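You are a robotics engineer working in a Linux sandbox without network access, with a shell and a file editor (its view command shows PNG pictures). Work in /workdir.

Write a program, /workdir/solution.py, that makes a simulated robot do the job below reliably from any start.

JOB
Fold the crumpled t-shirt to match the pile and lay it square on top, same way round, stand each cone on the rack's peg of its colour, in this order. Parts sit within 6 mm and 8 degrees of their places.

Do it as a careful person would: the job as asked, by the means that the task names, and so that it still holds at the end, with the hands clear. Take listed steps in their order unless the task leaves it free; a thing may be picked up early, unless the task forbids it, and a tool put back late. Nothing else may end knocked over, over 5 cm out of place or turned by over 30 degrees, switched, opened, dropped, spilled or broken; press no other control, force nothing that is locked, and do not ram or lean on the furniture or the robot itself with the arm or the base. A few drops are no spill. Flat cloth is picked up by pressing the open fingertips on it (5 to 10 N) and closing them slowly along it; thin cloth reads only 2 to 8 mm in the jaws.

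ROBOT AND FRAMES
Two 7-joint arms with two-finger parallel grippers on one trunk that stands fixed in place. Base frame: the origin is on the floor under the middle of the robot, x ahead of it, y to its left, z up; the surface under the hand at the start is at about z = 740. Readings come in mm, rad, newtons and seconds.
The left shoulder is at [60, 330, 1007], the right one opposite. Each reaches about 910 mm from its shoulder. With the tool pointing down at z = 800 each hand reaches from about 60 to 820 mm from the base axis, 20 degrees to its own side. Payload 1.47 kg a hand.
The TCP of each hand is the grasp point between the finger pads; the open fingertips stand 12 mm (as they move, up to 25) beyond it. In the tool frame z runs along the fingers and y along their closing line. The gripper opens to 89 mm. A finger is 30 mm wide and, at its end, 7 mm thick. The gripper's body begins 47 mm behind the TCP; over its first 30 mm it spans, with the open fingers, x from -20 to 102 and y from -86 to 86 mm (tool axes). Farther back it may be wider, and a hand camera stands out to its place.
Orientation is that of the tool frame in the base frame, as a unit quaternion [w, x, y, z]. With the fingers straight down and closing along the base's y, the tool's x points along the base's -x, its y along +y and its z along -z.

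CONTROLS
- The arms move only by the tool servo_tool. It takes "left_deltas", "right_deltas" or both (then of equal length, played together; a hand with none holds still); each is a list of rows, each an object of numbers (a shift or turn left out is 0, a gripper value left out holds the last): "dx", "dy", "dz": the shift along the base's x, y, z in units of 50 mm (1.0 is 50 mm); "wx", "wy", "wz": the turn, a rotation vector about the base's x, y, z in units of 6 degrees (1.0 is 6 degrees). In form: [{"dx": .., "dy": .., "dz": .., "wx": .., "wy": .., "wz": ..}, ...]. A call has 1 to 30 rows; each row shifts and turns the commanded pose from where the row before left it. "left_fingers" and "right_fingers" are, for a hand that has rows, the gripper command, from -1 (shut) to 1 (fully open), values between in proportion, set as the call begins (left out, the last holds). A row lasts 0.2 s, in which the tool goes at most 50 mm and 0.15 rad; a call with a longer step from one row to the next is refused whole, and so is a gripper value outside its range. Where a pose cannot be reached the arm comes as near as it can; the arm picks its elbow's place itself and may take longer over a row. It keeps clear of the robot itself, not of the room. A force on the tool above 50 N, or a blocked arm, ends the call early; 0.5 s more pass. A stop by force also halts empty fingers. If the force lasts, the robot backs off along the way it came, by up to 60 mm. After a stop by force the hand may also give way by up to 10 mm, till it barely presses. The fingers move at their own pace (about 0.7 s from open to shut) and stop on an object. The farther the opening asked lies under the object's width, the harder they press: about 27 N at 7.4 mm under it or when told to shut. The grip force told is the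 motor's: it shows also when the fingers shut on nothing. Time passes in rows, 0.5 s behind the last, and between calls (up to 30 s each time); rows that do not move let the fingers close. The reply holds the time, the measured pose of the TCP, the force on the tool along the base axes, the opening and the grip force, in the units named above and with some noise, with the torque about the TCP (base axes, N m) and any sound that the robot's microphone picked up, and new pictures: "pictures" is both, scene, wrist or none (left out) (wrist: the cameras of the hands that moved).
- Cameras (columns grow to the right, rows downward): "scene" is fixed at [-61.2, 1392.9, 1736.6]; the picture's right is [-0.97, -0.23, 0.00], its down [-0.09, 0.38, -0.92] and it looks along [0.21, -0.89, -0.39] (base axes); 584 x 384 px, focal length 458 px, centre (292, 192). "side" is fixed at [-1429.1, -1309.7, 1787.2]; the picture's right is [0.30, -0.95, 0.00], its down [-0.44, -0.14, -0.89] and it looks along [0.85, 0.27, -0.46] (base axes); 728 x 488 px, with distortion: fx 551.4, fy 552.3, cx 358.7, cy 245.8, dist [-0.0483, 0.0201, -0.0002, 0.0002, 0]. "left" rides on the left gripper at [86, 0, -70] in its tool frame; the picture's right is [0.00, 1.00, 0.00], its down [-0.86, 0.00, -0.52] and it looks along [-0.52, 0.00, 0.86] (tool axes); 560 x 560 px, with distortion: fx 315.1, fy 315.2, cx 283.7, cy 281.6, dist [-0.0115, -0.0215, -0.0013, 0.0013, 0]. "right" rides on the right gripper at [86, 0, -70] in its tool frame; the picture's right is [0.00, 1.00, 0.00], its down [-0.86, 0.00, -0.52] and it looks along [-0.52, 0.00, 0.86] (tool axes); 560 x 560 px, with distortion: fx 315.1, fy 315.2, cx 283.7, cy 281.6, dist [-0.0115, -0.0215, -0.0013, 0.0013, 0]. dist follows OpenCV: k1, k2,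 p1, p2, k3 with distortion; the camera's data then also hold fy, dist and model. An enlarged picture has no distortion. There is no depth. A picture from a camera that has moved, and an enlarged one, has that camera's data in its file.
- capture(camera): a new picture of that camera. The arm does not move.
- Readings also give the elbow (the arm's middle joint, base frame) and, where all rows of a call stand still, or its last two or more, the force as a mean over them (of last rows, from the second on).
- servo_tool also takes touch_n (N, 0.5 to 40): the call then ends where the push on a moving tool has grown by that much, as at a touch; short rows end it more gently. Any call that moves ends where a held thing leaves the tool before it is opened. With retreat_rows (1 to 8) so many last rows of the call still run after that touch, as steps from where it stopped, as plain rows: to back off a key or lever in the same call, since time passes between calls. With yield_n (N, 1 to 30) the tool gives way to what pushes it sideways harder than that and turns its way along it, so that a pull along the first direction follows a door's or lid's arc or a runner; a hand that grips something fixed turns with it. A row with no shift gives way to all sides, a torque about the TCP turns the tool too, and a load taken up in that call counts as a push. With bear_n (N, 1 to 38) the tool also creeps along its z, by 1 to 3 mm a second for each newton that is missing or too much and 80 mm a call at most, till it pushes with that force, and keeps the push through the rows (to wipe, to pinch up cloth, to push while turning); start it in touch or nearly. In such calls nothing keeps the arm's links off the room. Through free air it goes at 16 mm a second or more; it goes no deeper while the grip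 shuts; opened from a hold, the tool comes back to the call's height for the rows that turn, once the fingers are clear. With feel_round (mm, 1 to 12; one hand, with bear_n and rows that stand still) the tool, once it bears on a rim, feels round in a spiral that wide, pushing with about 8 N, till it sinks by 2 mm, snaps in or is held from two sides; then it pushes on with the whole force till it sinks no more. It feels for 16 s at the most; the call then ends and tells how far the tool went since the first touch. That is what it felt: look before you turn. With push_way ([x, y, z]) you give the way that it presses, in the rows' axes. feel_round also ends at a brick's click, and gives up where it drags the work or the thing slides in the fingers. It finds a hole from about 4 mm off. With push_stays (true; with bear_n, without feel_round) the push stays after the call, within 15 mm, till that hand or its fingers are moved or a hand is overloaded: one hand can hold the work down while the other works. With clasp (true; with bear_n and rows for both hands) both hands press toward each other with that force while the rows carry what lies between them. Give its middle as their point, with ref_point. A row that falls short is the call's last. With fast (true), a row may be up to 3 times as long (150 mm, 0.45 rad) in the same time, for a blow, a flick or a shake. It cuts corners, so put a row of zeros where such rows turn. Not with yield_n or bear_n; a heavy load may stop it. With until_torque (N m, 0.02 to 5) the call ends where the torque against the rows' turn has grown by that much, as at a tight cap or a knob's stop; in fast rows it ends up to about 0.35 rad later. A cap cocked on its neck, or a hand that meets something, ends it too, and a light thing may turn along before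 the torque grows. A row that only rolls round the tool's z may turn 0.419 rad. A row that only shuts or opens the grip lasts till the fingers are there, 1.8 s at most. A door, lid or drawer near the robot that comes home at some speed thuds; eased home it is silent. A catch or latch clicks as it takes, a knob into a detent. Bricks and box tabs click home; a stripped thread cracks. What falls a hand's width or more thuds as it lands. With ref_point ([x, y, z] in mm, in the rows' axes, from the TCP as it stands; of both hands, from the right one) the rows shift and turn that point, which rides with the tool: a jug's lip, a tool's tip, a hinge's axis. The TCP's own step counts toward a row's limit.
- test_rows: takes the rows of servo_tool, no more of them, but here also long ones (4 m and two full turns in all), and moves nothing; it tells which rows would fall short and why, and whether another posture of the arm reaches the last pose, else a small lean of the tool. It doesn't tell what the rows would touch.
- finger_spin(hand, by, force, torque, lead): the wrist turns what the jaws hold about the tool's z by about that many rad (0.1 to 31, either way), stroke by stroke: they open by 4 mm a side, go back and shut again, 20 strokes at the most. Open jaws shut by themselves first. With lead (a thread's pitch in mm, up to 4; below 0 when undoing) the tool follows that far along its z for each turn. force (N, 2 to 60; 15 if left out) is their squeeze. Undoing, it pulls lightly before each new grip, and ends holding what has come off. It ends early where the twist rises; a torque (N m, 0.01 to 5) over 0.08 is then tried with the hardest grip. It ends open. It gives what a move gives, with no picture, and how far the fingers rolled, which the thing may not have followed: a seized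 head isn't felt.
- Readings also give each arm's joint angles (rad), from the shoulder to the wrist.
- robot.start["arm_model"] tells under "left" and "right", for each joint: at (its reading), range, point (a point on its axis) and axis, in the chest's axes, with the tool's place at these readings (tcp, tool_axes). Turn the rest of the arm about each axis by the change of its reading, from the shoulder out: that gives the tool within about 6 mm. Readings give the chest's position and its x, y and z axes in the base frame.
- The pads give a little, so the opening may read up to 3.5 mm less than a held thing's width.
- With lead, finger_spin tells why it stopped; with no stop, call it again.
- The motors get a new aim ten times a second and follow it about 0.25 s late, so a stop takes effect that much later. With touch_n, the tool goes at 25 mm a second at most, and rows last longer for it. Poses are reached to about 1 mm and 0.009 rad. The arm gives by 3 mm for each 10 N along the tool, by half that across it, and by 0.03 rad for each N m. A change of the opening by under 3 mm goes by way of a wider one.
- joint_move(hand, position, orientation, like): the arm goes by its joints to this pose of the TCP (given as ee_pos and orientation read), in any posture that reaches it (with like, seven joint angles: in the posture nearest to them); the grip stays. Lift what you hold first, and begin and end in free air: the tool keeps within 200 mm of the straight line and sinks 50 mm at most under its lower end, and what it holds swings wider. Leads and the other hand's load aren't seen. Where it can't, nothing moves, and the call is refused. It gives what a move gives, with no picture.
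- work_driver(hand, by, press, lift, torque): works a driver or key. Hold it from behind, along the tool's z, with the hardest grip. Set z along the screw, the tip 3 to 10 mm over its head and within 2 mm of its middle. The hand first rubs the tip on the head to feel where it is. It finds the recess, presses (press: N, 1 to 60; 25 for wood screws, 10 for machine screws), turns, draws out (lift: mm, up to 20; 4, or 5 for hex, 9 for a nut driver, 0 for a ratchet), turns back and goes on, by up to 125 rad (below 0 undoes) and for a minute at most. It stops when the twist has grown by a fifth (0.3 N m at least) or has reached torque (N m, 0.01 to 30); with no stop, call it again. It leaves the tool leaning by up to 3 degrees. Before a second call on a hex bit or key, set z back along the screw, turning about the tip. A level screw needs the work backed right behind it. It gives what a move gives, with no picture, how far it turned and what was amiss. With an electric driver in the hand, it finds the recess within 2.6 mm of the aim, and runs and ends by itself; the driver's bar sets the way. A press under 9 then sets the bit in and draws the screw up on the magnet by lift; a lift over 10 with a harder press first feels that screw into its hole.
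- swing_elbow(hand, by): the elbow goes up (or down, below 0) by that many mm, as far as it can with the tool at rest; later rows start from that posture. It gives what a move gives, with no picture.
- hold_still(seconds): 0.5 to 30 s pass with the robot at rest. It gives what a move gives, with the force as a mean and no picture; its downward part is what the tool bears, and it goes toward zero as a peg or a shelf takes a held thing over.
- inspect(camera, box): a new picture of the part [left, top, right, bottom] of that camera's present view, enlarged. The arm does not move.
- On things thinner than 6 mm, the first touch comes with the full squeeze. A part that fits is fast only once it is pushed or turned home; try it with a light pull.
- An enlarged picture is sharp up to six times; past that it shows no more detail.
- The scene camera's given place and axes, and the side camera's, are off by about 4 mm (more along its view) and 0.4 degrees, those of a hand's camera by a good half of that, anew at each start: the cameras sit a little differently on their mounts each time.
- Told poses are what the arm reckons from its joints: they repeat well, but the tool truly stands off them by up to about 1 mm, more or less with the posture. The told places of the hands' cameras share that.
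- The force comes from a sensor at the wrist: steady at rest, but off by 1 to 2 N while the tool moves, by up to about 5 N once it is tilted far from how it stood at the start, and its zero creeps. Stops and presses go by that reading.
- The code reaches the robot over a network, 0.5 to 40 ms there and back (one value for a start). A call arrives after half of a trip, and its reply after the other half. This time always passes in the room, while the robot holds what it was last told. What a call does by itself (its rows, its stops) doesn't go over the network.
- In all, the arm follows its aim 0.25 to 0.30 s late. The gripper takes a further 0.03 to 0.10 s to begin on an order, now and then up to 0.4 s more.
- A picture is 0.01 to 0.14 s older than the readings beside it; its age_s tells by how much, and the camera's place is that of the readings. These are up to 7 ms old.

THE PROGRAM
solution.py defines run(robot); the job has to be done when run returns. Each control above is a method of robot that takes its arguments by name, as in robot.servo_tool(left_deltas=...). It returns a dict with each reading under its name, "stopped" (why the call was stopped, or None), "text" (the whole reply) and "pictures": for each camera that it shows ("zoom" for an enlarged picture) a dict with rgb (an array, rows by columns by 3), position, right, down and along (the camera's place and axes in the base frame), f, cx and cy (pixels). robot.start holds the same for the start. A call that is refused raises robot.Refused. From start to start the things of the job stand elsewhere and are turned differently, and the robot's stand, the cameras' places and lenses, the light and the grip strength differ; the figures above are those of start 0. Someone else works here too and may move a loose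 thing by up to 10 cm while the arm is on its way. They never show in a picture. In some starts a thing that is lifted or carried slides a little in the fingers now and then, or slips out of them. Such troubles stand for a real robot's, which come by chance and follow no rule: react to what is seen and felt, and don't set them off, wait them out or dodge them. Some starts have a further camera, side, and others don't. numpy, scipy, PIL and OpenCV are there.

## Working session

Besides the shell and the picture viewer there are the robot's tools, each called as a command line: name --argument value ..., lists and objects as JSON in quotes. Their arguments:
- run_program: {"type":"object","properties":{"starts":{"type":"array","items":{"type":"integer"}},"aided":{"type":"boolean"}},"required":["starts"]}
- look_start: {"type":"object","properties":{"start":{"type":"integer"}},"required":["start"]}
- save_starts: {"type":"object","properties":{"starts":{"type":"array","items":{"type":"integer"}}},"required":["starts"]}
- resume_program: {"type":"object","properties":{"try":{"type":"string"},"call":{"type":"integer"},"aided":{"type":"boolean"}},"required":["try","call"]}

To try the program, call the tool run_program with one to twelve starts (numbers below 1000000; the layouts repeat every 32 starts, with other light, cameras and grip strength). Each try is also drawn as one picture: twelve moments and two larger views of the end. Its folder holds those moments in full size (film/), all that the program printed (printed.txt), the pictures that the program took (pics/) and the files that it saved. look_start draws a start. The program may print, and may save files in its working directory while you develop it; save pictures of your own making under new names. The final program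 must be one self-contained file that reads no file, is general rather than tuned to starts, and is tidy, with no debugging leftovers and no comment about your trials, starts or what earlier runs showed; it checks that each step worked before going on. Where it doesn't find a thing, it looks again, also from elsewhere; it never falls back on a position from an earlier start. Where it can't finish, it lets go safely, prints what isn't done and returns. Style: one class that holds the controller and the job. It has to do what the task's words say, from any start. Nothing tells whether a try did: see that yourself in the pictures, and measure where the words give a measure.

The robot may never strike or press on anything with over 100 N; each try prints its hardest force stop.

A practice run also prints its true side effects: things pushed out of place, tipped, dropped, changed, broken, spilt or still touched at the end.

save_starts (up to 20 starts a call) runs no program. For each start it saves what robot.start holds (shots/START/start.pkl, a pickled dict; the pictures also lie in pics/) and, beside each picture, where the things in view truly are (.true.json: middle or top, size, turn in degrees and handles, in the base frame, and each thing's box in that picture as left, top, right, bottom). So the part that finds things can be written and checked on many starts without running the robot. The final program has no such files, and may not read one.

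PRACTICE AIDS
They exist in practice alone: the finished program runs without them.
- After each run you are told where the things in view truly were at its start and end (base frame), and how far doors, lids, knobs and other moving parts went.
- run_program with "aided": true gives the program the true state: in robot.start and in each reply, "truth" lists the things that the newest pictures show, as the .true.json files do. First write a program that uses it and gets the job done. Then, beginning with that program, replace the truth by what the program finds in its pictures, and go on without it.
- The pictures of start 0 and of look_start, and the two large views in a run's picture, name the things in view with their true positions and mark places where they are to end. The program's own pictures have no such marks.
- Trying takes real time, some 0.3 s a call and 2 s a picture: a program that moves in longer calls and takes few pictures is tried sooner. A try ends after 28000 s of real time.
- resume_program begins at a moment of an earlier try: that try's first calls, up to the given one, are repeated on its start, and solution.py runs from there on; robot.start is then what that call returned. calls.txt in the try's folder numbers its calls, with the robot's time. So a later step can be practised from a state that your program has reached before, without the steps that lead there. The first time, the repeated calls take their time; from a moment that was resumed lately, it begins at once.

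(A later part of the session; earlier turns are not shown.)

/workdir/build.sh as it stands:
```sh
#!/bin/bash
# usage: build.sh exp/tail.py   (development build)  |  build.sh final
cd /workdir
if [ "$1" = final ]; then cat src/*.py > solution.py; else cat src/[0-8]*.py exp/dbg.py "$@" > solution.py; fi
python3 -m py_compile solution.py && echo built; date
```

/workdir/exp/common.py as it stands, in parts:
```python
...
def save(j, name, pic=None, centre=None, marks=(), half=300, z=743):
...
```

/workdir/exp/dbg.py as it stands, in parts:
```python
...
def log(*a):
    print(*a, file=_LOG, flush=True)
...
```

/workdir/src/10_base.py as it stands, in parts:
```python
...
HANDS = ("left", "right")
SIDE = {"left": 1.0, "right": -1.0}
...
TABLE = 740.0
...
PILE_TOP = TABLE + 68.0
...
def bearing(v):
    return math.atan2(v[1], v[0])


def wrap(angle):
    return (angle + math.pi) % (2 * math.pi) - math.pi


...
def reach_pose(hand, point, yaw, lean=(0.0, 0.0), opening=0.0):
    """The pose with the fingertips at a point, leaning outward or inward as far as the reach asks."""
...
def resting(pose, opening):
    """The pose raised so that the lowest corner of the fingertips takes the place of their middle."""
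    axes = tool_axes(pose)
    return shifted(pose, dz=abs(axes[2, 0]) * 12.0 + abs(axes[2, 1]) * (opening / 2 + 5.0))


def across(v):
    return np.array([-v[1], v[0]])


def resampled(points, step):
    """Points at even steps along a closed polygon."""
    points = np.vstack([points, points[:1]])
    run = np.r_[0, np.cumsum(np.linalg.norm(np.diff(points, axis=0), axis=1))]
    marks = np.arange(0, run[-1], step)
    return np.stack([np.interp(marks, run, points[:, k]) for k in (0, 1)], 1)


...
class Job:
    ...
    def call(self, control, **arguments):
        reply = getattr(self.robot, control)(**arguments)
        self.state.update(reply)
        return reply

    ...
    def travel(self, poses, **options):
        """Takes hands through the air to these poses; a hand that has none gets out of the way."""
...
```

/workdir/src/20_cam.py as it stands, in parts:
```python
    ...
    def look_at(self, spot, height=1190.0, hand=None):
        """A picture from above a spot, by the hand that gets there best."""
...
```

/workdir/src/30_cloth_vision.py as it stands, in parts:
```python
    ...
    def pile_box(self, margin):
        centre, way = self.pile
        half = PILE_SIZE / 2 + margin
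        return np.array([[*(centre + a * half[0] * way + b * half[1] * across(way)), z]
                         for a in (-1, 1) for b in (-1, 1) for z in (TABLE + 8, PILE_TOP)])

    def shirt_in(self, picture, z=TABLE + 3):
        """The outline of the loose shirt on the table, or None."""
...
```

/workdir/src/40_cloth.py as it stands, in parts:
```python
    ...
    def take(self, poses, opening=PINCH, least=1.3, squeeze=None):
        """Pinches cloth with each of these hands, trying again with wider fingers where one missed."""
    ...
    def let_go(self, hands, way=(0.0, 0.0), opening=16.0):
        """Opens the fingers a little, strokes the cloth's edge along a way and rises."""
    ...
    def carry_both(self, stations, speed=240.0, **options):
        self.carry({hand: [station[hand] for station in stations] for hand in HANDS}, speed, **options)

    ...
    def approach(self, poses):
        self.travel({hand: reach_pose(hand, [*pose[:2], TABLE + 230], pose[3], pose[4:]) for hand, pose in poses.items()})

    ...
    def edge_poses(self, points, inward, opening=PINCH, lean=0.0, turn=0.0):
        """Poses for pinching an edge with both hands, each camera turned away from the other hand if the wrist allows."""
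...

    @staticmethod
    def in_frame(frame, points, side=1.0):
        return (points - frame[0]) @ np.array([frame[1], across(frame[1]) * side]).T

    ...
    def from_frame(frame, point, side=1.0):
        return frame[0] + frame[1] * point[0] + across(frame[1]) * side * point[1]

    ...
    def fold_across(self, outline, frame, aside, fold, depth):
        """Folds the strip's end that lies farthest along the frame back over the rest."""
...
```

View /workdir/dev/v.jpg

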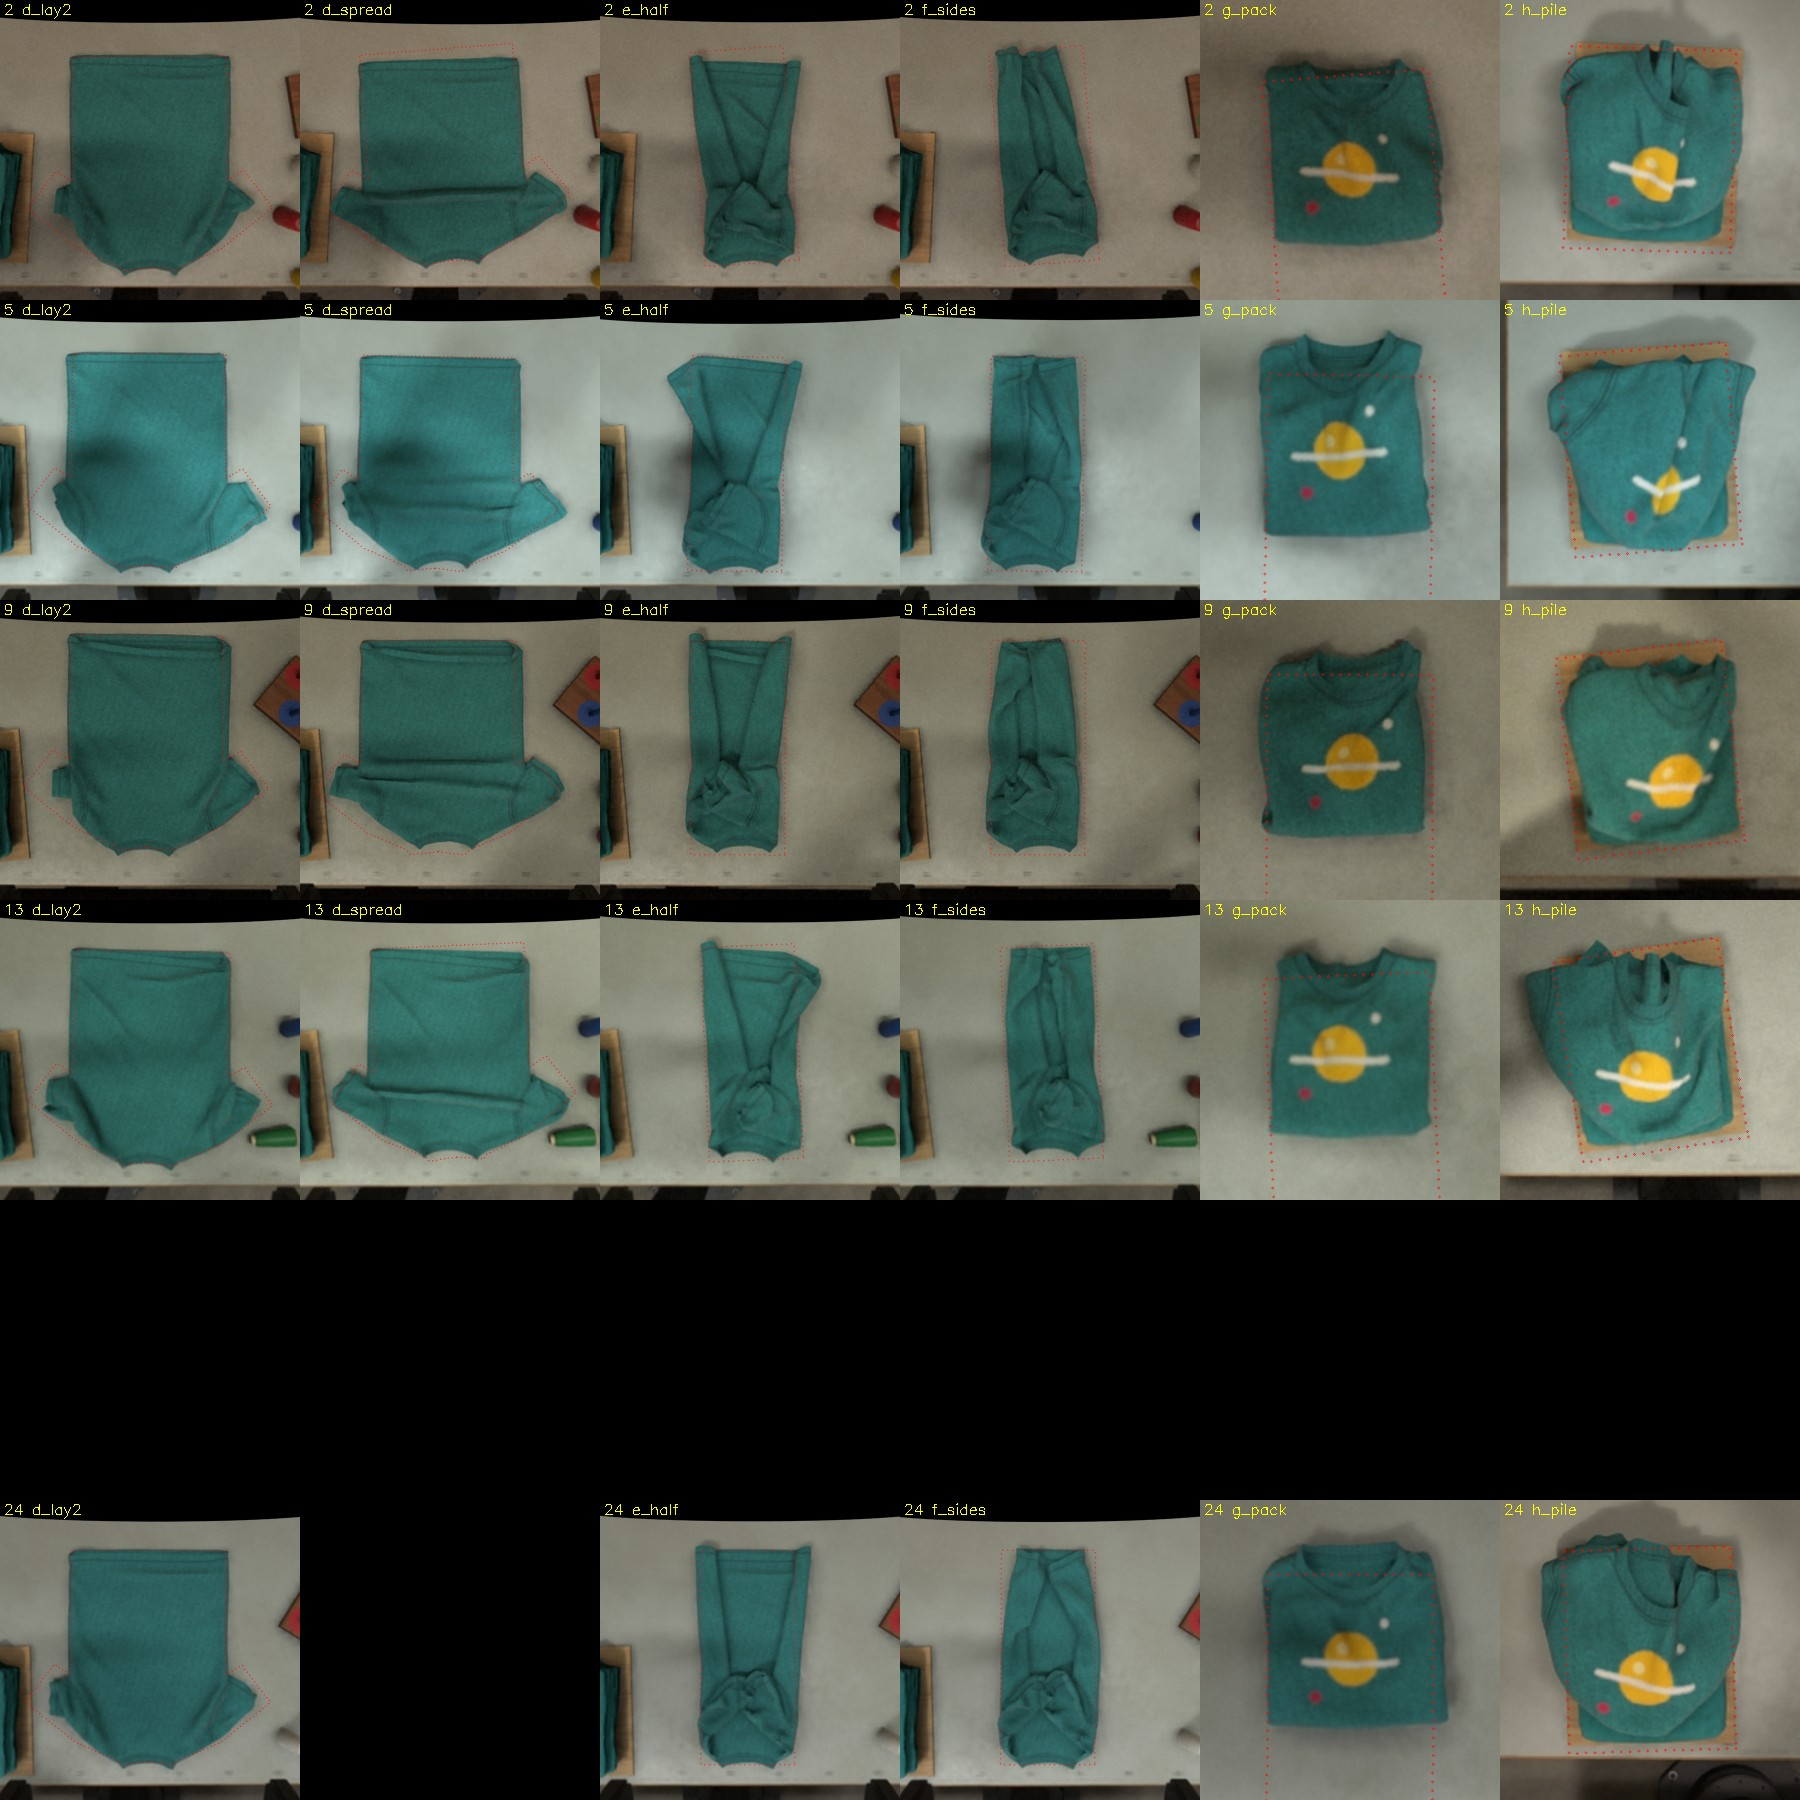

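```bash
cd /workdir && C=6 python3 dev/grid.py 016_start5,016_start9,016_start11,016_start22,016_start17,016_start24,016_start30,016_start13 260 g_pack h_pile i_side; sed -n '/f_sides/,$p' runs/014_start24/log.txt | cut -c1-200 | head -20; grep -n "" runs/014_start24/calls.txt | sed -n 80,84p | cut -c1-150
```

```text
(1040, 1560, 3)
== f_sides {'centre': [598.0, -89.0, 748.0], 'lies_open': 0.53, 'top_z': 777.0}
#85 se8 t166 | L 421,-11,993 y270 l-0,-14 w16.5 F-0,-0,-0 J0.0,-0.0,0.7 | R 424,-164,994 y-270 l0,15 w88.8 F-0,0,0 J0.4,-0.3,-0.1  
#86 se6 t167 | L 425,-16,774 y270 l0,-15 w29.7 F-0,-0,1 J0.2,0.4,0.5 | R 424,-156,773 y-270 l-0,14 w29.7 F-0,-0,1 J0.4,0.1,-0.0  
#87 se2 t168 | L 426,-17,772 y270 l1,-14 w29.7 F-0,1,5 J0.2,0.4,0.5 | R 425,-155,771 y-270 l0,14 w30.0 F-0,-2,6 J0.4,0.2,-0.0  
#88 se1 t174 | L 427,-18,772 y270 l0,-15 w2.7 F1,-0,5 J0.2,0.4,0.5 | R 426,-154,771 y-270 l0,14 w3.6 F1,-0,6 J0.4,0.2,-0.0  
#89 se3 t175 | L 425,-17,783 y270 l0,-15 w2.7 F0,-0,-0 J0.2,0.4,0.5 | R 424,-154,782 y-270 l-0,14 w3.6 F-0,0,0 J0.4,0.1,-0.0  
#90 se16 t179 | L 810,-4,788 y270 l23,-25 w3.3 F-0,-2,0 J0.2,1.3,0.4 | R 812,-169,787 y-270 l14,18 w3.6 F-1,1,1 J0.2,1.1,-0.1  
#91 se1 t180 | L 810,-3,788 y270 l23,-25 w15.9 F0,-0,-0 J0.2,1.3,0.4 | R 812,-169,788 y-270 l14,17 w16.5 F-1,-0,1 J0.2,1.1,-0.1  
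#92 se7 t182 | L 830,-3,956 y270 l31,-28 w15.9 F-0,-0,-0 J0.2,1.0,0.4 | R 832,-169,956 y-270 l22,19 w16.5 F-1,0,0 J0.2,0.9,-0.1  
#93 se10 t185 | L 300,620,1100 y215 l0,-0 w15.9 F-0,-0,-0 J-1.0,-0.3,0.1  
#94 se5 t187 | L 301,620,1100 y214 l-0,0 w15.9 F-0,-0,0 J-1.0,-0.3,0.1 | R 639,-114,1189 y-180 l15,0 w88.8 F-0,0,0 J0.4,0.4,0.0  
#95 ca0 t187  
== g_pack {'centre': [742.0, -92.0, 756.0], 'lies_open': 0.27, 'top_z': 785.0}
#96 se7 t190 | R 300,-619,1101 y-214 l-0,-0 w88.8 F0,0,0 J-0.1,-0.4,-0.6  
#97 se9 t194 | L 663,-90,994 y90 l6,-18 w15.9 F-0,-0,-0 J0.2,0.9,0.7 | R 299,-619,1100 y-215 l-0,-0 w88.8 F-0,0,0 J-0.1,-0.4,-0.6  
#98 se6 t195 | L 665,-100,784 y90 l0,-14 w44.1 F0,-0,1 J0.3,1.2,0.6  
#99 se2 t196 | L 664,-100,776 y90 l0,-14 w44.1 F-0,0,0 J0.3,1.2,0.6  
#100 se1 t203 | L 663,-102,775 y90 l0,-14 w4.8 F0,-0,2 J0.3,1.2,0.6  
#101 se3 t204 | L 663,-102,789 y90 l0,-14 w4.5 F0,-0,-0 J0.3,1.2,0.6  
#102 se27 t210 | L 631,262,1059 y92 l-0,-0 w4.5 F-0,-0,-0 J-0.4,0.4,0.6  
80:80 158.5 s servo_tool
81:81 159.5 s servo_tool
82:82 161.6 s servo_tool
83:83 163.0 s servo_tool
84:84 163.0 s capture
```

View /workdir/dev/v.jpg

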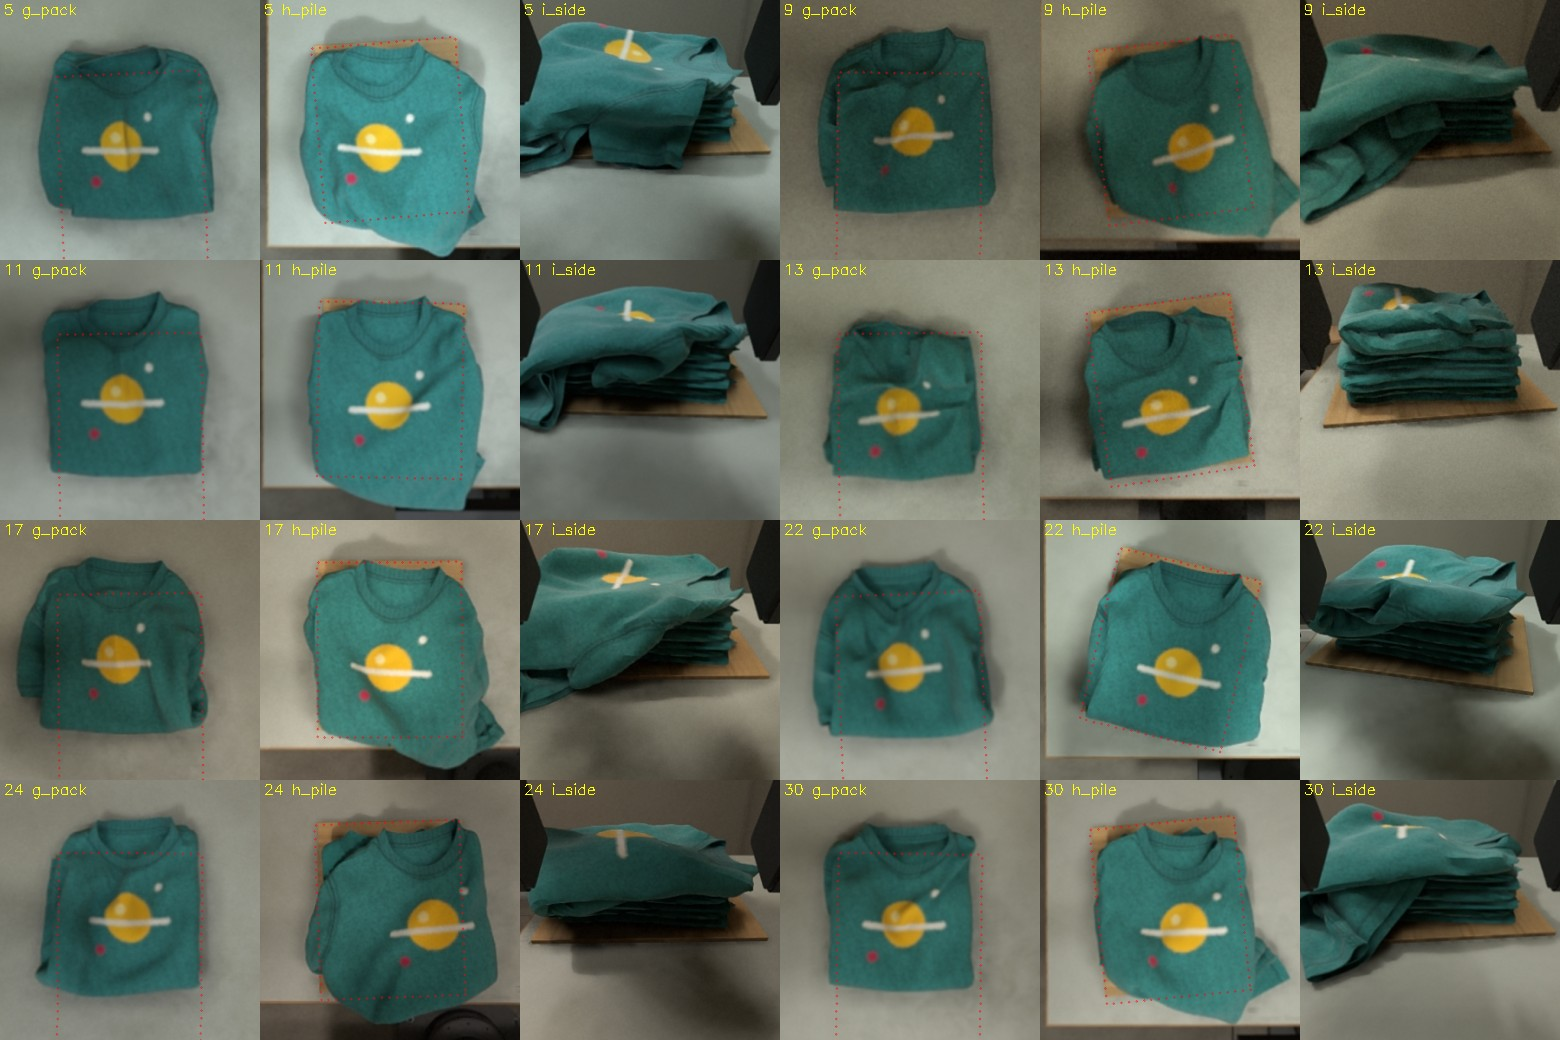

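```bash
cd /workdir
for s in 2 5 9 13 24; do echo "== $s"; grep -E "^(pile|frame)" runs/014_start$s/log.txt; grep -B1 'f_sides' runs/014_start$s/log.txt | head -1; done; cat dev/mock.py | head -70
```

```text
== 2
pile (array([426.42025757, 300.04144287]), array([ 0.99951248, -0.03122195])) edge 250.3 lane -47.98739980752276 -17.987399807522763 -47.98739980752276
frame (array([293.65264762, -52.86559365]), array([0.99705123, 0.07673876]))
#98 ca0 t201  
== 5
pile (array([479.85910034, 426.52630615]), array([0.99643558, 0.08435714])) edge 300.7 lane 72.70425104848391 102.70425104848391 72.70425104848391
frame (array([328.59377583, 103.78304403]), array([ 0.9998519 , -0.01720959]))
#101 ca0 t194  
== 9
pile (array([369.43859863, 163.01374817]), array([0.99302605, 0.11789514])) edge 203.3 lane -194.32620659571586 -130.0106350012988 -194.32620659571586
frame (array([ 263.26930957, -169.19852313]), array([ 0.99999029, -0.00440696]))
#100 ca0 t191  
== 13
pile (array([416.0010376 , 112.74643707]), array([0.98805883, 0.15407708])) edge 251.7 lane -248.2669477127317 -218.2669477127317 -248.2669477127317
frame (array([ 301.92516392, -260.9906404 ]), array([0.99905044, 0.04356863]))
#99 ca0 t202  
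== 24
pile (array([496.06994629, 257.1932373 ]), array([0.99952709, 0.03075065])) edge 353.3 lane -90.78302239225695 -60.78302239225695 -90.78302239225695
frame (array([393.27601866, -86.4434273 ]), array([ 0.99999636, -0.00269809]))
#84 ca0 t163  
"""kinematic mock: python3 dev/mock.py RUN n1 n2 ... (captures of the hands return these recorded pictures in turn)"""
import sys,os,pickle,json,glob,math,numpy as np,cv2
from scipy.spatial.transform import Rotation as Rot
run=os.path.abspath(sys.argv[1]); seq=sys.argv[2:]
def load(name):
    path=f'{run}/pics/{name}'; d=json.load(open(path+'.json')); d['rgb']=cv2.imread(path+'.png')[...,::-1].copy()
    for k in ('position','right','down','along'): d[k]=np.array(d[k],float)
    return d
class Robot:
    class Refused(Exception): pass
    def __init__(s):
        n=int(run.split('start')[-1])%32
        s.start=pickle.load(open(f'/workdir/shots/{n}/start.pkl','rb'))
        s.start['truth']=sum([json.load(open(f))['things'] for f in glob.glob(f'/workdir/shots/{n}/pics/*.true.json')],[])
        s.st={k:v for k,v in s.start.items()}; s.yaw={h:sd*(s.st[h+'_joint angles'][6]+math.pi)+math.atan2(s.st[h+'_ee_pos'][1]-sd*330,s.st[h+'_ee_pos'][0]-60) for h,sd in(('left',1),('right',-1))}; s.yaw={h:round(v/2/math.pi)*2*math.pi for h,v in s.yaw.items()}; s.t=0
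    def reply(s,pics={}):
        r=dict(s.st); r.update(stopped=None,text='',pictures=pics,time=s.t); return r
    def servo_tool(s,pictures='none',fast=False,**a):
        for h,side in (('left',1),('right',-1)):
            rows=a.get(h+'_deltas')
            if not rows: continue
            assert len(rows)<=30
            p=np.array(s.st[h+'_ee_pos'],float); w,x,y,z=s.st[h+'_orientation']; R=Rot.from_quat([x,y,z,w])
            for r in rows:
                d=np.array([r.get(k,0) for k in('dx','dy','dz')])*50; v=np.radians(np.array([r.get(k,0) for k in('wx','wy','wz')])*6)
                assert np.linalg.norm(d)<=50.01*(3 if fast else 1) and np.linalg.norm(v)<=0.1501*(3 if fast else 1),r
                p+=d; R=Rot.from_rotvec(v)*R; s.yaw[h]+=v[2]
            s.t+=0.2*len(rows)
            x,y,z,w=R.as_quat(); s.st[h+'_ee_pos']=p.tolist(); s.st[h+'_orientation']=[w,x,y,z]
            az=math.atan2(p[1]-side*330,p[0]-60); s.st[h+'_joint angles']=[0,0,0,0,0,0,side*(s.yaw[h]-az)-math.pi]
            if abs(s.st[h+'_joint angles'][6])>3.1: print('YAW LIMIT',h,p,s.yaw[h])
            if h+'_fingers' in a: s.st[h+'_gripper_width']=max(2.5,(a[h+'_fingers']+1)*44.5)
        pics={}
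        if pictures=='wrist': pics={h:load('001_'+h) for h in('left','right')}
        return s.reply(pics)
    def capture(s,camera):
        if camera in('scene','side'): return s.reply({camera:load('000_scene')})
        n=seq.pop(0) if len(seq)>1 else seq[0]
        return s.reply({camera:load(n+'_left' if os.path.exists(f'{run}/pics/{n}_left.json') else n+'_right')})
    def joint_move(s,hand,position,orientation,like=None):
        s.st[hand+'_ee_pos']=position; s.st[hand+'_orientation']=orientation; return s.reply()
    def __getattr__(s,n): return lambda **a: s.reply()
os.makedirs('/tmp/mock',exist_ok=True); os.chdir('/tmp/mock')
g={}; exec(compile(open('/workdir/solution.py').read(),'/workdir/solution.py','exec'),g)
if os.environ.get('PRE'): exec(os.environ['PRE'],g)
g['run'](Robot())
```

```bash
cd /workdir && python3 - <<'E'
s=open('src/40_cloth.py').read()
a=s.index('    @staticmethod\n    def edge_hold')
s=s[:a]+'''    def pack_frame(self, outline, way):
        """The middle of the folded shirt, taken between its sides and between its collar and its fold, and its size."""
        flat = self.in_frame((np.zeros(2), way), outline)
        ends = [np.percentile(flat[:, 0], 1), np.percentile(flat[:, 0], 92)]
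        body = flat[(flat[:, 0] > ends[0] + 35) & (flat[:, 0] < ends[1] - 25)][:, 1]
        sides = np.percentile(body, [25, 75])
        middle = self.from_frame((np.zeros(2), way), (np.mean(ends), np.mean(sides)))
        return (middle, way), np.array([np.ptp(ends), np.ptp(sides)])

    def lay_on_pile(self, outline, way):
        """Lifts the folded shirt by its open end, which turns it face up, and lays it on the pile."""
        frame, size = self.pack_frame(outline, way)
        flat = self.in_frame(frame, outline)
        held = {hand: np.array([flat[abs(flat[:, 1] - side * self.pack_aside) < 6][:, 0].min() + self.pack_depth, side * self.pack_aside])
                for hand, side in SIDE.items()}
        poses = self.edge_poses({hand: np.r_[self.from_frame(frame, held[hand]), TABLE + 6] for hand in HANDS}, way, self.pack_open, 0.25)
        self.approach(poses)
        self.take(poses, self.pack_open, 2.2)
        drop = size[0] / 2 - held["left"][0]

        def at(place, ahead, z, sense):
            turn = wrap(bearing(place[1]) - bearing(way))
            return {hand: resting(reach_pose(hand, [*self.from_frame(place, held[hand] * [sense, 1] + [ahead, 0]), z],
                                             poses[hand][3] + turn, -side * across(place[1]) * 0.25), 0.0) for hand, side in SIDE.items()}

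        high = PILE_TOP + drop + 30
        self.carry_both([at(frame, drop * 0.3, TABLE + drop * 0.6, 1), at(frame, drop * 0.8, high, 1),
                         at(self.pile, -drop - self.overshoot, high, -1)], 160.0, rest=3, pictures="scene")
        self.carry_both([at(self.pile, -drop * 0.8, PILE_TOP + drop * 0.85, -1), at(self.pile, -drop * 0.45, PILE_TOP + drop * 0.6, -1),
                         at(self.pile, -20, PILE_TOP + 50, -1), at(self.pile, -self.pack_short, PILE_TOP + self.pack_z, -1)], 110.0, rest=1)
        self.let_go(HANDS, self.pile[1] * self.pack_stroke, self.pack_release)
'''
open('src/40_cloth.py','w').write(s)
E
cat > exp/e12.py <<'E'
def side_view(j, name):
    j.travel({'left': reach_pose('left', [j.pile[0][0], j.pile[0][1] - 240, 860], 0.5 * math.pi, (0, 0.45))})
    cv2.imwrite(name + '.png', j.call('capture', camera='left')['pictures']['left']['rgb'][::-1, ::-1, ::-1][100:400, 130:430])
def run(robot):
    j = Job(robot)
    j.pile = (np.array([496.07, 257.19]), np.array([0.99952709, 0.03075065])); j.edge = 353.3; j.lane = -90.8
    frame = (np.array([393.276, -86.443]), np.array([0.99999636, -0.00269809]))
    box = frame[0] + resampled(np.array([[0, -94], [0, 94], [229, 94], [229, -94]]), 10) @ np.array([frame[1], across(frame[1])])
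    j.hem_arc, j.stroke = 0.6, 18
    j.pack_aside, j.pack_depth, j.pack_open = 66, 16, 44
    j.overshoot, j.pack_z, j.pack_release, j.pack_stroke, j.pack_short = 10, 16, 22, 16, 8
    try:
        o = j.shirt_in(j.call('capture', camera='right')['pictures']['right'])
        j.fold_across(o, frame, 62, 226, 19)
        mid = frame[0] + frame[1] * 115
        o = j.shirt_in(j.look_at(mid), TABLE + 14); save(j, 'g_pack', marks=box, centre=mid, half=170, z=754)
        log(j.pack_frame(o, frame[1]))
        j.lay_on_pile(o, frame[1])
        marks = resampled(j.pile_box(0)[[0, 2, 6, 4], :2], 10)
        j.look_at(j.pile[0], hand='left'); save(j, 'h_pile', centre=j.pile[0], half=170, z=PILE_TOP + 14, marks=marks)
        side_view(j, 'i_side')
    except Trouble as e:
        log('TROUBLE', e); print(e)
E
./build.sh exp/common.py exp/e12.py; ls runs/014_start24/pics | tr '\n' ' '
```

```text
built
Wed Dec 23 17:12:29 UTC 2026
000_left.json 000_left.png 000_right.json 000_right.png 000_scene.json 000_scene.png 000_side.json 000_side.png 001_left.json 001_left.png 001_right.json 001_right.png 004_left.json 004_left.png 006_left.json 006_left.png 020_right.json 020_right.png 040_right.json 040_right.png 060_right.json 060_right.png 082_right.json 082_right.png 106_right.json 106_right.png 120_right.json 120_right.png 128_scene.json 128_scene.png 135_left.json 135_left.png 139_left.json 139_left.png 
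```

```bash
cd /workdir && python3 dev/mock.py runs/014_start24 106 120 135 139 | tail -5; cut -c1-170 /tmp/mock/log.txt | sed -n '14,34p'
```

```text
((array([751.26197673, -93.92270039]), array([ 0.99999636, -0.00269809])), array([204.03161645, 196.10844147]))
#13 se9 t26 | L 667,-26,993 y270 l1,-15 w16.0 F0,0,0 J0.0,0.0,0.0 | R 669,-162,994 y-270 l0,14 w89.0 F0,0,0 J0.0,0.0,0.0  ['']
#14 se6 t29 | L 667,-32,772 y270 l-0,-14 w44.0 F0,0,0 J0.0,0.0,0.0 | R 669,-156,772 y-270 l0,14 w44.0 F0,0,0 J0.0,0.0,0.0  ['']
#15 se2 t30 | L 667,-32,772 y270 l-0,-14 w44.0 F0,0,0 J0.0,0.0,0.0 | R 669,-156,772 y-270 l0,14 w44.0 F0,0,0 J0.0,0.0,0.0  ['']
#16 se1 t30 | L 667,-32,772 y270 l-0,-14 w2.5 F0,0,0 J0.0,0.0,0.0 | R 669,-156,772 y-270 l0,14 w2.5 F0,0,0 J0.0,0.0,0.0  ['']
#17 se3 t31 | L 667,-32,786 y270 l-0,-14 w2.5 F0,0,0 J0.0,0.0,0.0 | R 669,-156,786 y-270 l0,14 w2.5 F0,0,0 J0.0,0.0,0.0  ['']
#18 se30 t43 | L 382,326,1051 y272 l0,-14 w2.5 F0,0,0 J0.0,0.0,0.0 | R 384,182,1051 y-268 l-0,14 w2.5 F0,0,0 J0.0,0.0,0.0  ['']
#19 se1 t44 | L 382,326,1051 y272 l0,-14 w2.5 F0,0,0 J0.0,0.0,0.0 | R 384,182,1051 y-268 l-0,14 w2.5 F0,0,0 J0.0,0.0,0.0  ['']
#20 se16 t50 | L 570,331,850 y272 l0,-14 w2.5 F0,0,0 J0.0,0.0,0.0 | R 572,187,850 y-268 l-0,14 w2.5 F0,0,0 J0.0,0.0,0.0  ['']
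#21 se1 t50 | L 570,331,850 y272 l0,-14 w22.0 F0,0,0 J0.0,0.0,0.0 | R 572,187,850 y-268 l-0,14 w22.0 F0,0,0 J0.0,0.0,0.0  ['']
#22 se7 t53 | L 591,332,1020 y272 l0,-14 w22.0 F0,0,0 J0.0,0.0,0.0 | R 590,186,1020 y-268 l6,20 w22.0 F0,0,0 J0.0,0.0,0.0  ['']
#23 se10 t55 | R 300,-620,1100 y-214 l0,0 w22.0 F0,0,0 J0.0,0.0,0.0  ['']
#24 se5 t57 | L 432,257,1190 y180 l15,0 w89.0 F0,0,0 J0.0,0.0,0.0 | R 300,-620,1100 y-214 l0,0 w22.0 F0,0,0 J0.0,0.0,0.0  ['']
#25 ca0 t57  ['']
== h_pile {'centre': [825.0, 309.0, 772.0], 'lies_open': 0.21, 'top_z': 851.0}
#26 se6 t58 | L 496,7,882 y90 l0,26 w89.0 F0,0,0 J0.0,0.0,0.0  ['']
#27 ca0 t58  ['']
```

resume_program --try "014_start24" --call 84 --aided true

```text
start 24: the program ran to its end; ended at 227 s after 31 calls; force stops 0; side effects: none; picture: runs/017_start24/film.png
truly, at the start (base frame, mm): teal t-shirt middle [825.0, 309.0, 772.0], its own corners (two of the hem, then the upper outer ends) [[749.0, 333.0, 741.0], [820.0, 315.0, 741.0], [836.0, 199.0, 741.0], [801.0, 400.0, 741.0]], the middle of its top edge [895.0, 258.0, 745.0], 21% lying open; peg rack middle [721.0, -456.0, 768.0], turned -33.0 degrees; batch thread cone middle [366.0, -528.0, 782.0], turned -22.0 degrees; batch thread cone middle [490.0, -534.0, 788.0], turned 26.0 degrees; batch thread cone middle [511.0, -440.0, 788.0], turned -46.0 degrees; batch thread cone middle [589.0, -719.0, 782.0], turned 75.0 degrees; batch thread cone middle [446.0, -362.0, 782.0], turned 117.0 degrees; folded teal t-shirt middle [494.0, 258.0, 798.0], turned -89.0 degrees; folded teal t-shirt middle [500.0, 253.0, 777.0], turned -87.0 degrees; folded teal t-shirt middle [499.0, 258.0, 756.0], turned -90.0 degrees; t-shirt board middle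 [498.0, 256.0, 743.0], turned -89.0 degrees; thread board middle [467.0, -525.0, 743.0], turned -90.0 degrees; elastic spindle middle [537.0, -890.0, 768.0], turned -90.0 degrees
truly, at the end (base frame, mm): teal t-shirt middle [452.0, 216.0, 793.0], its own corners (two of the hem, then the upper outer ends) [[594.0, 273.0, 824.0], [555.0, 227.0, 823.0], [421.0, 134.0, 763.0], [326.0, 317.0, 696.0]], the middle of its top edge [405.0, 101.0, 742.0], 41% lying open; peg rack middle [721.0, -456.0, 768.0], turned -33.0 degrees; batch thread cone middle [366.0, -528.0, 782.0], turned -22.0 degrees; batch thread cone middle [490.0, -534.0, 788.0], turned 26.0 degrees; batch thread cone middle [511.0, -440.0, 788.0], turned -46.0 degrees; batch thread cone middle [589.0, -719.0, 782.0], turned 75.0 degrees; batch thread cone middle [446.0, -362.0, 782.0], turned 117.0 degrees; folded teal t-shirt middle [494.0, 258.0, 798.0], turned -89.0 degrees; folded teal t-shirt middle [500.0, 253.0, 777.0], turned -87.0 degrees; folded teal t-shirt middle [499.0, 258.0, 756.0], turned -90.0 degrees; t-shirt board middle [498.0, 256.0, 743.0], turned -89.0 degrees; thread board middle [467.0, -525.0, 743.0], turned -90.0 degrees
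```

```bash
cd /workdir; ls -t runs | head -3
```

```text
017_start24
016_start13
016_start30
```

```bash
cd /workdir && cut -c1-190 runs/017_start24/log.txt | sed -n '9,26p'; ls runs/017_start24/pics | tail -12 | tr '\n' ' '; python3 dev/grid.py 017 380 g_pack '*_scene' h_pile i_side
```

```text
#9 se2 t180 | L 804,-27,771 y184 l37,3 w36.0 F-1,-0,3 J0.5,1.3,-0.0  
#10 se1 t181 | L 804,-26,771 y184 l37,3 w2.1 F-1,-1,3 J0.5,1.3,-0.0  
#11 se3 t182 | L 804,-26,784 y184 l37,3 w2.1 F-0,-0,-0 J0.5,1.3,-0.0  
#12 se16 t186 | L 426,-18,788 y184 l14,-14 w2.1 F0,-0,-0 J0.5,0.3,0.2 | R 427,-155,789 y-293 l14,15 w2.4 F-0,0,-0 J0.6,0.1,-0.0  
#13 se1 t187 | L 426,-18,788 y184 l14,-14 w15.9 F0,-0,0 J0.5,0.3,0.2 | R 427,-155,788 y-293 l15,14 w15.6 F-1,0,0 J0.6,0.1,-0.0  
#14 se7 t189 | L 402,-18,958 y184 l14,-14 w15.9 F0,-0,-0 J0.4,-0.2,0.4 | R 404,-155,958 y-293 l15,14 w15.6 F-0,1,0 J0.4,-0.5,0.0  
#15 se8 t191 | L 300,619,1100 y214 l0,-0 w15.9 F0,-1,-0 J-0.1,-0.4,-0.6  
#16 se6 t193 | L 300,620,1100 y214 l-0,0 w15.9 F-0,-0,0 J-0.1,-0.4,-0.6 | R 444,-87,1191 y-180 l16,-0 w88.8 F-0,0,0 J0.7,-0.2,-0.0  
#17 ca0 t193  
== g_pack {'centre': [507.0, -87.0, 755.0], 'lies_open': 0.27, 'top_z': 788.0}
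((array([491.62549249, -88.52911865]), array([ 0.99999636, -0.00269809])), array([215.2087853 , 190.81469752]))
#18 se8 t196 | L 410,-19,994 y270 l-0,-14 w15.9 F0,-0,-0 J0.0,-0.1,0.7 | R 423,-156,994 y-270 l-0,14 w88.8 F-0,-0,0 J0.4,-0.3,-0.1  
#19 se6 t198 | L 409,-27,773 y270 l0,-15 w44.1 F0,-0,2 J0.2,0.4,0.5 | R 425,-150,773 y-270 l0,14 w44.1 F-0,0,5 J0.5,0.2,-0.0  
#20 se2 t199 | L 410,-28,772 y270 l1,-15 w44.1 F-0,0,5 J0.2,0.4,0.5 | R 426,-149,773 y-270 l1,14 w44.4 F-0,-1,6 J0.5,0.2,-0.0  
#21 se1 t205 | L 411,-28,773 y270 l0,-15 w6.0 F1,-0,6 J0.2,0.4,0.5 | R 426,-149,774 y-271 l0,14 w6.9 F-0,0,8 J0.5,0.2,-0.0  
#22 se3 t207 | L 408,-29,783 y270 l0,-14 w5.7 F0,-0,0 J0.2,0.4,0.6 | R 424,-150,784 y-270 l-0,14 w6.0 F-0,0,0 J0.5,0.1,-0.1  
#23 se27 t213 | L 376,325,1055 y272 l1,-15 w5.7 F-0,-3,-1 J-0.3,-0.6,0.1 | R 366,181,1056 y-268 l0,15 w6.0 F0,3,0 J0.8,0.2,0.2  
#24 se16 t217 | L 568,331,851 y272 l0,-14 w5.7 F-1,-4,-0 J-0.3,0.3,0.2 | R 558,187,851 y-268 l-1,14 w6.0 F0,3,1 J0.7,0.9,0.1  
107_right.json 107_right.png 108_right.json 108_right.png 127_right.json 127_right.png 135_scene.json 135_scene.png 142_left.json 142_left.png 144_left.json 144_left.png (380, 1520, 3)
```

View /workdir/dev/v.jpg

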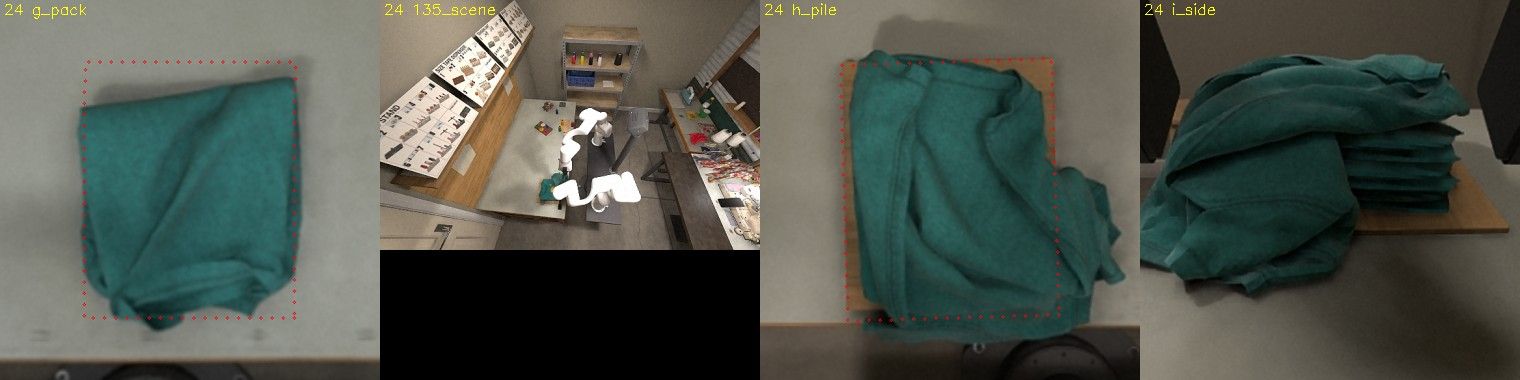

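```bash
cd /workdir && python3 - <<'E'
s=open('src/40_cloth.py').read()
s+='''
    def lay_by_fold(self, outline, way):
        """Lifts the folded shirt by the corners of its fold and lays it on the pile, collar first."""
        frame, size = self.pack_frame(outline, way)
        flat = self.in_frame(frame, outline)
        aside = size[1] / 2 - self.pack_inset
        held = {hand: np.array([flat[abs(flat[:, 1] - side * aside) < 6][:, 0].min() + self.pack_depth, side * aside])
                for hand, side in SIDE.items()}
        poses = self.edge_poses({hand: np.r_[self.from_frame(frame, held[hand]), TABLE + 6] for hand in HANDS}, way, self.pack_open, 0.25)
        self.approach(poses)
        self.take(poses, self.pack_open, 2.2)
        drop = size[0] / 2 - held["left"][0]

        def at(place, ahead, z, lean=0.0):
            turn = wrap(bearing(place[1]) - bearing(way))
            return {hand: resting(reach_pose(hand, [*self.from_frame(place, held[hand] + [ahead, 0]), z], poses[hand][3] + turn,
                                             place[1] * lean - side * across(place[1]) * 0.25), 0.0) for hand, side in SIDE.items()}

        high = PILE_TOP + drop + 25
        self.carry_both([at(frame, drop * 0.2, TABLE + drop * 0.6), at(frame, drop * 0.5, high),
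                         at(self.pile, drop + self.overshoot, high)], 160.0, rest=2, pictures="scene")
        self.carry_both([at(self.pile, drop * 0.8, PILE_TOP + drop * 0.85), at(self.pile, drop * 0.45, PILE_TOP + drop * 0.6),
                         at(self.pile, 15, PILE_TOP + 50, self.pack_lean), at(self.pile, self.pack_short, PILE_TOP + self.pack_z, self.pack_lean)], 110.0, rest=1)
        self.let_go(HANDS, -self.pile[1] * self.pack_stroke, self.pack_release)
'''
open('src/40_cloth.py','w').write(s)
s=open('exp/e12.py').read()
s=s.replace("j.fold_across(o, frame, 62, 226, 19)","j.fold_across(o, (frame[0], -frame[1]), 70, -228, 19)").replace("* 115","* 345").replace("j.lay_on_pile(","j.lay_by_fold(")
s=s.replace("[[0, -94], [0, 94], [229, 94], [229, -94]]","[[229, -94], [229, 94], [458, 94], [458, -94]]")
s=s.replace("66, 16, 44","66, 14, 44\n    j.pack_inset, j.pack_lean = 24, 0.4").replace("10, 16, 22, 16, 8","10, 12, 24, 14, 4")
open('exp/e12.py','w').write(s)
E
./build.sh exp/common.py exp/e12.py; python3 dev/mock.py runs/014_start24 106 120 135 139 | tail -5; cut -c1-150 /tmp/mock/log.txt | sed -n '20,24p'
```

```text
built
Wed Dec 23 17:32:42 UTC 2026
#18 se24 t42 | L 606,341,1047 y272 l0,-14 w2.5 F0,0,0 J0.0,0.0,0.0 | R 609,177,1048 y-268 l8,23 w2.5 F0,0,0 J0.0,0.0,0.0  ['']
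#19 se16 t48 | L 403,334,846 y272 l23,-14 w2.5 F0,0,0 J0.0,0.0,0.0 | R 410,175,846 y-268 l22,15 w2.5 F0,0,0 J0.0,0.0,0.0  ['']
#20 se1 t48 | L 403,334,846 y272 l23,-14 w24.0 F0,0,0 J0.0,0.0,0.0 | R 410,175,846 y-268 l22,15 w24.0 F0,0,0 J0.0,0.0,0.0  ['']
#21 se7 t51 | L 385,334,1016 y272 l23,-14 w24.0 F0,0,0 J0.0,0.0,0.0 | R 392,174,1016 y-268 l22,15 w24.0 F0,0,0 J0.0,0.0,0.0  ['']
#22 se9 t53 | R 300,-620,1100 y-214 l-0,-0 w24.0 F0,0,0 J0.0,0.0,0.0  ['']
```

resume_program --try "014_start24" --call 84 --aided true

```text
start 24: the program ran to its end; ended at 219 s after 26 calls; force stops 0; side effects: none; picture: runs/018_start24/film.png
truly, at the start (base frame, mm): teal t-shirt middle [825.0, 309.0, 772.0], its own corners (two of the hem, then the upper outer ends) [[749.0, 333.0, 741.0], [820.0, 315.0, 741.0], [836.0, 199.0, 741.0], [801.0, 400.0, 741.0]], the middle of its top edge [895.0, 258.0, 745.0], 21% lying open; peg rack middle [721.0, -456.0, 768.0], turned -33.0 degrees; batch thread cone middle [366.0, -528.0, 782.0], turned -22.0 degrees; batch thread cone middle [490.0, -534.0, 788.0], turned 26.0 degrees; batch thread cone middle [511.0, -440.0, 788.0], turned -46.0 degrees; batch thread cone middle [589.0, -719.0, 782.0], turned 75.0 degrees; batch thread cone middle [446.0, -362.0, 782.0], turned 117.0 degrees; folded teal t-shirt middle [494.0, 258.0, 798.0], turned -89.0 degrees; folded teal t-shirt middle [500.0, 253.0, 777.0], turned -87.0 degrees; folded teal t-shirt middle [499.0, 258.0, 756.0], turned -90.0 degrees; t-shirt board middle [498.0, 256.0, 743.0], turned -89.0 degrees; thread board middle [467.0, -525.0, 743.0], turned -90.0 degrees; elastic spindle middle [537.0, -890.0, 768.0], turned -90.0 degrees
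truly, at the end (base frame, mm): teal t-shirt middle [479.0, 256.0, 821.0], its own corners (two of the hem, then the upper outer ends) [[558.0, 276.0, 818.0], [547.0, 231.0, 825.0], [501.0, 234.0, 821.0], [462.0, 315.0, 824.0]], the middle of its top edge [597.0, 262.0, 810.0], 32% lying open; peg rack middle [721.0, -456.0, 768.0], turned -33.0 degrees; batch thread cone middle [366.0, -528.0, 782.0], turned -22.0 degrees; batch thread cone middle [490.0, -534.0, 788.0], turned 26.0 degrees; batch thread cone middle [511.0, -440.0, 788.0], turned -46.0 degrees; batch thread cone middle [589.0, -719.0, 782.0], turned 75.0 degrees; batch thread cone middle [446.0, -362.0, 782.0], turned 117.0 degrees; folded teal t-shirt middle [494.0, 258.0, 798.0], turned -89.0 degrees; folded teal t-shirt middle [500.0, 253.0, 777.0], turned -87.0 degrees; folded teal t-shirt middle [499.0, 258.0, 756.0], turned -90.0 degrees; t-shirt board middle [498.0, 256.0, 743.0], turned -89.0 degrees; thread board middle [467.0, -525.0, 743.0], turned -90.0 degrees
```

```bash
cd /workdir; cut -c1-190 runs/018_start24/log.txt | sed -n '13,25p'; python3 dev/grid.py 018 380 g_pack h_pile i_side
```

```text
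== g_pack {'centre': [740.0, -85.0, 755.0], 'lies_open': 0.3, 'top_z': 781.0}
((array([752.20295564, -85.25805889]), array([ 0.99999636, -0.00269809])), array([221.68892373, 196.94477736]))
#13 se9 t192 | L 662,-9,994 y270 l-0,-14 w16.5 F-0,-0,0 J0.1,0.9,0.8 | R 658,-160,995 y-270 l-0,14 w88.5 F-0,0,0 J0.3,0.5,-0.1  
#14 se6 t194 | L 663,-15,775 y270 l0,-15 w44.7 F-0,-1,4 J0.0,1.1,0.7 | R 659,-155,774 y-270 l0,14 w44.4 F-1,-0,3 J0.3,0.7,-0.1  
#15 se2 t195 | L 664,-16,774 y270 l0,-15 w44.7 F0,-1,5 J0.0,1.1,0.7 | R 659,-155,773 y-270 l1,14 w44.7 F-0,-0,5 J0.3,0.7,-0.1  
#16 se1 t197 | L 665,-16,776 y270 l1,-15 w8.4 F1,-0,9 J0.0,1.1,0.7 | R 660,-155,774 y-270 l1,14 w8.1 F0,0,6 J0.3,0.7,-0.1  
#17 se3 t199 | L 662,-15,783 y270 l0,-14 w8.1 F0,-1,0 J0.0,1.0,0.7 | R 658,-156,784 y-270 l0,14 w8.1 F-0,1,0 J0.3,0.7,-0.1  
#18 se24 t204 | L 614,337,1061 y271 l0,-15 w7.5 F-0,-5,-0 J-0.9,0.4,1.0 | R 610,178,1062 y-268 l9,24 w8.1 F-1,5,0 J0.7,0.8,-0.0  
#19 se17 t208 | L 400,335,847 y272 l23,-14 w7.5 F0,-7,1 J-0.8,-0.5,0.8 | R 401,176,848 y-268 l23,15 w7.5 F-1,7,1 J1.3,0.4,-0.3  
#20 se1 t210 | L 402,333,849 y271 l23,-14 w23.7 F-0,-1,0 J-0.8,-0.5,0.8 | R 401,178,850 y-268 l23,15 w23.7 F-1,0,0 J1.3,0.4,-0.3  
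#21 se7 t212 | L 380,338,1015 y272 l23,-13 w23.7 F-0,-0,-0 J-0.8,-1.0,0.4 | R 383,172,1015 y-268 l23,15 w23.7 F-1,0,0 J1.4,0.1,-0.4  
#22 se9 t215 | R 300,-620,1099 y-215 l0,0 w23.7 F-0,0,0 J1.1,-1.3,-0.8  
#23 se5 t216 | L 433,258,1191 y180 l15,0 w88.8 F0,-0,-0 J-0.6,-0.6,0.5 | R 300,-620,1101 y-214 l0,-1 w23.7 F-0,0,0 J1.1,-1.3,-0.8  
(380, 1140, 3)
```

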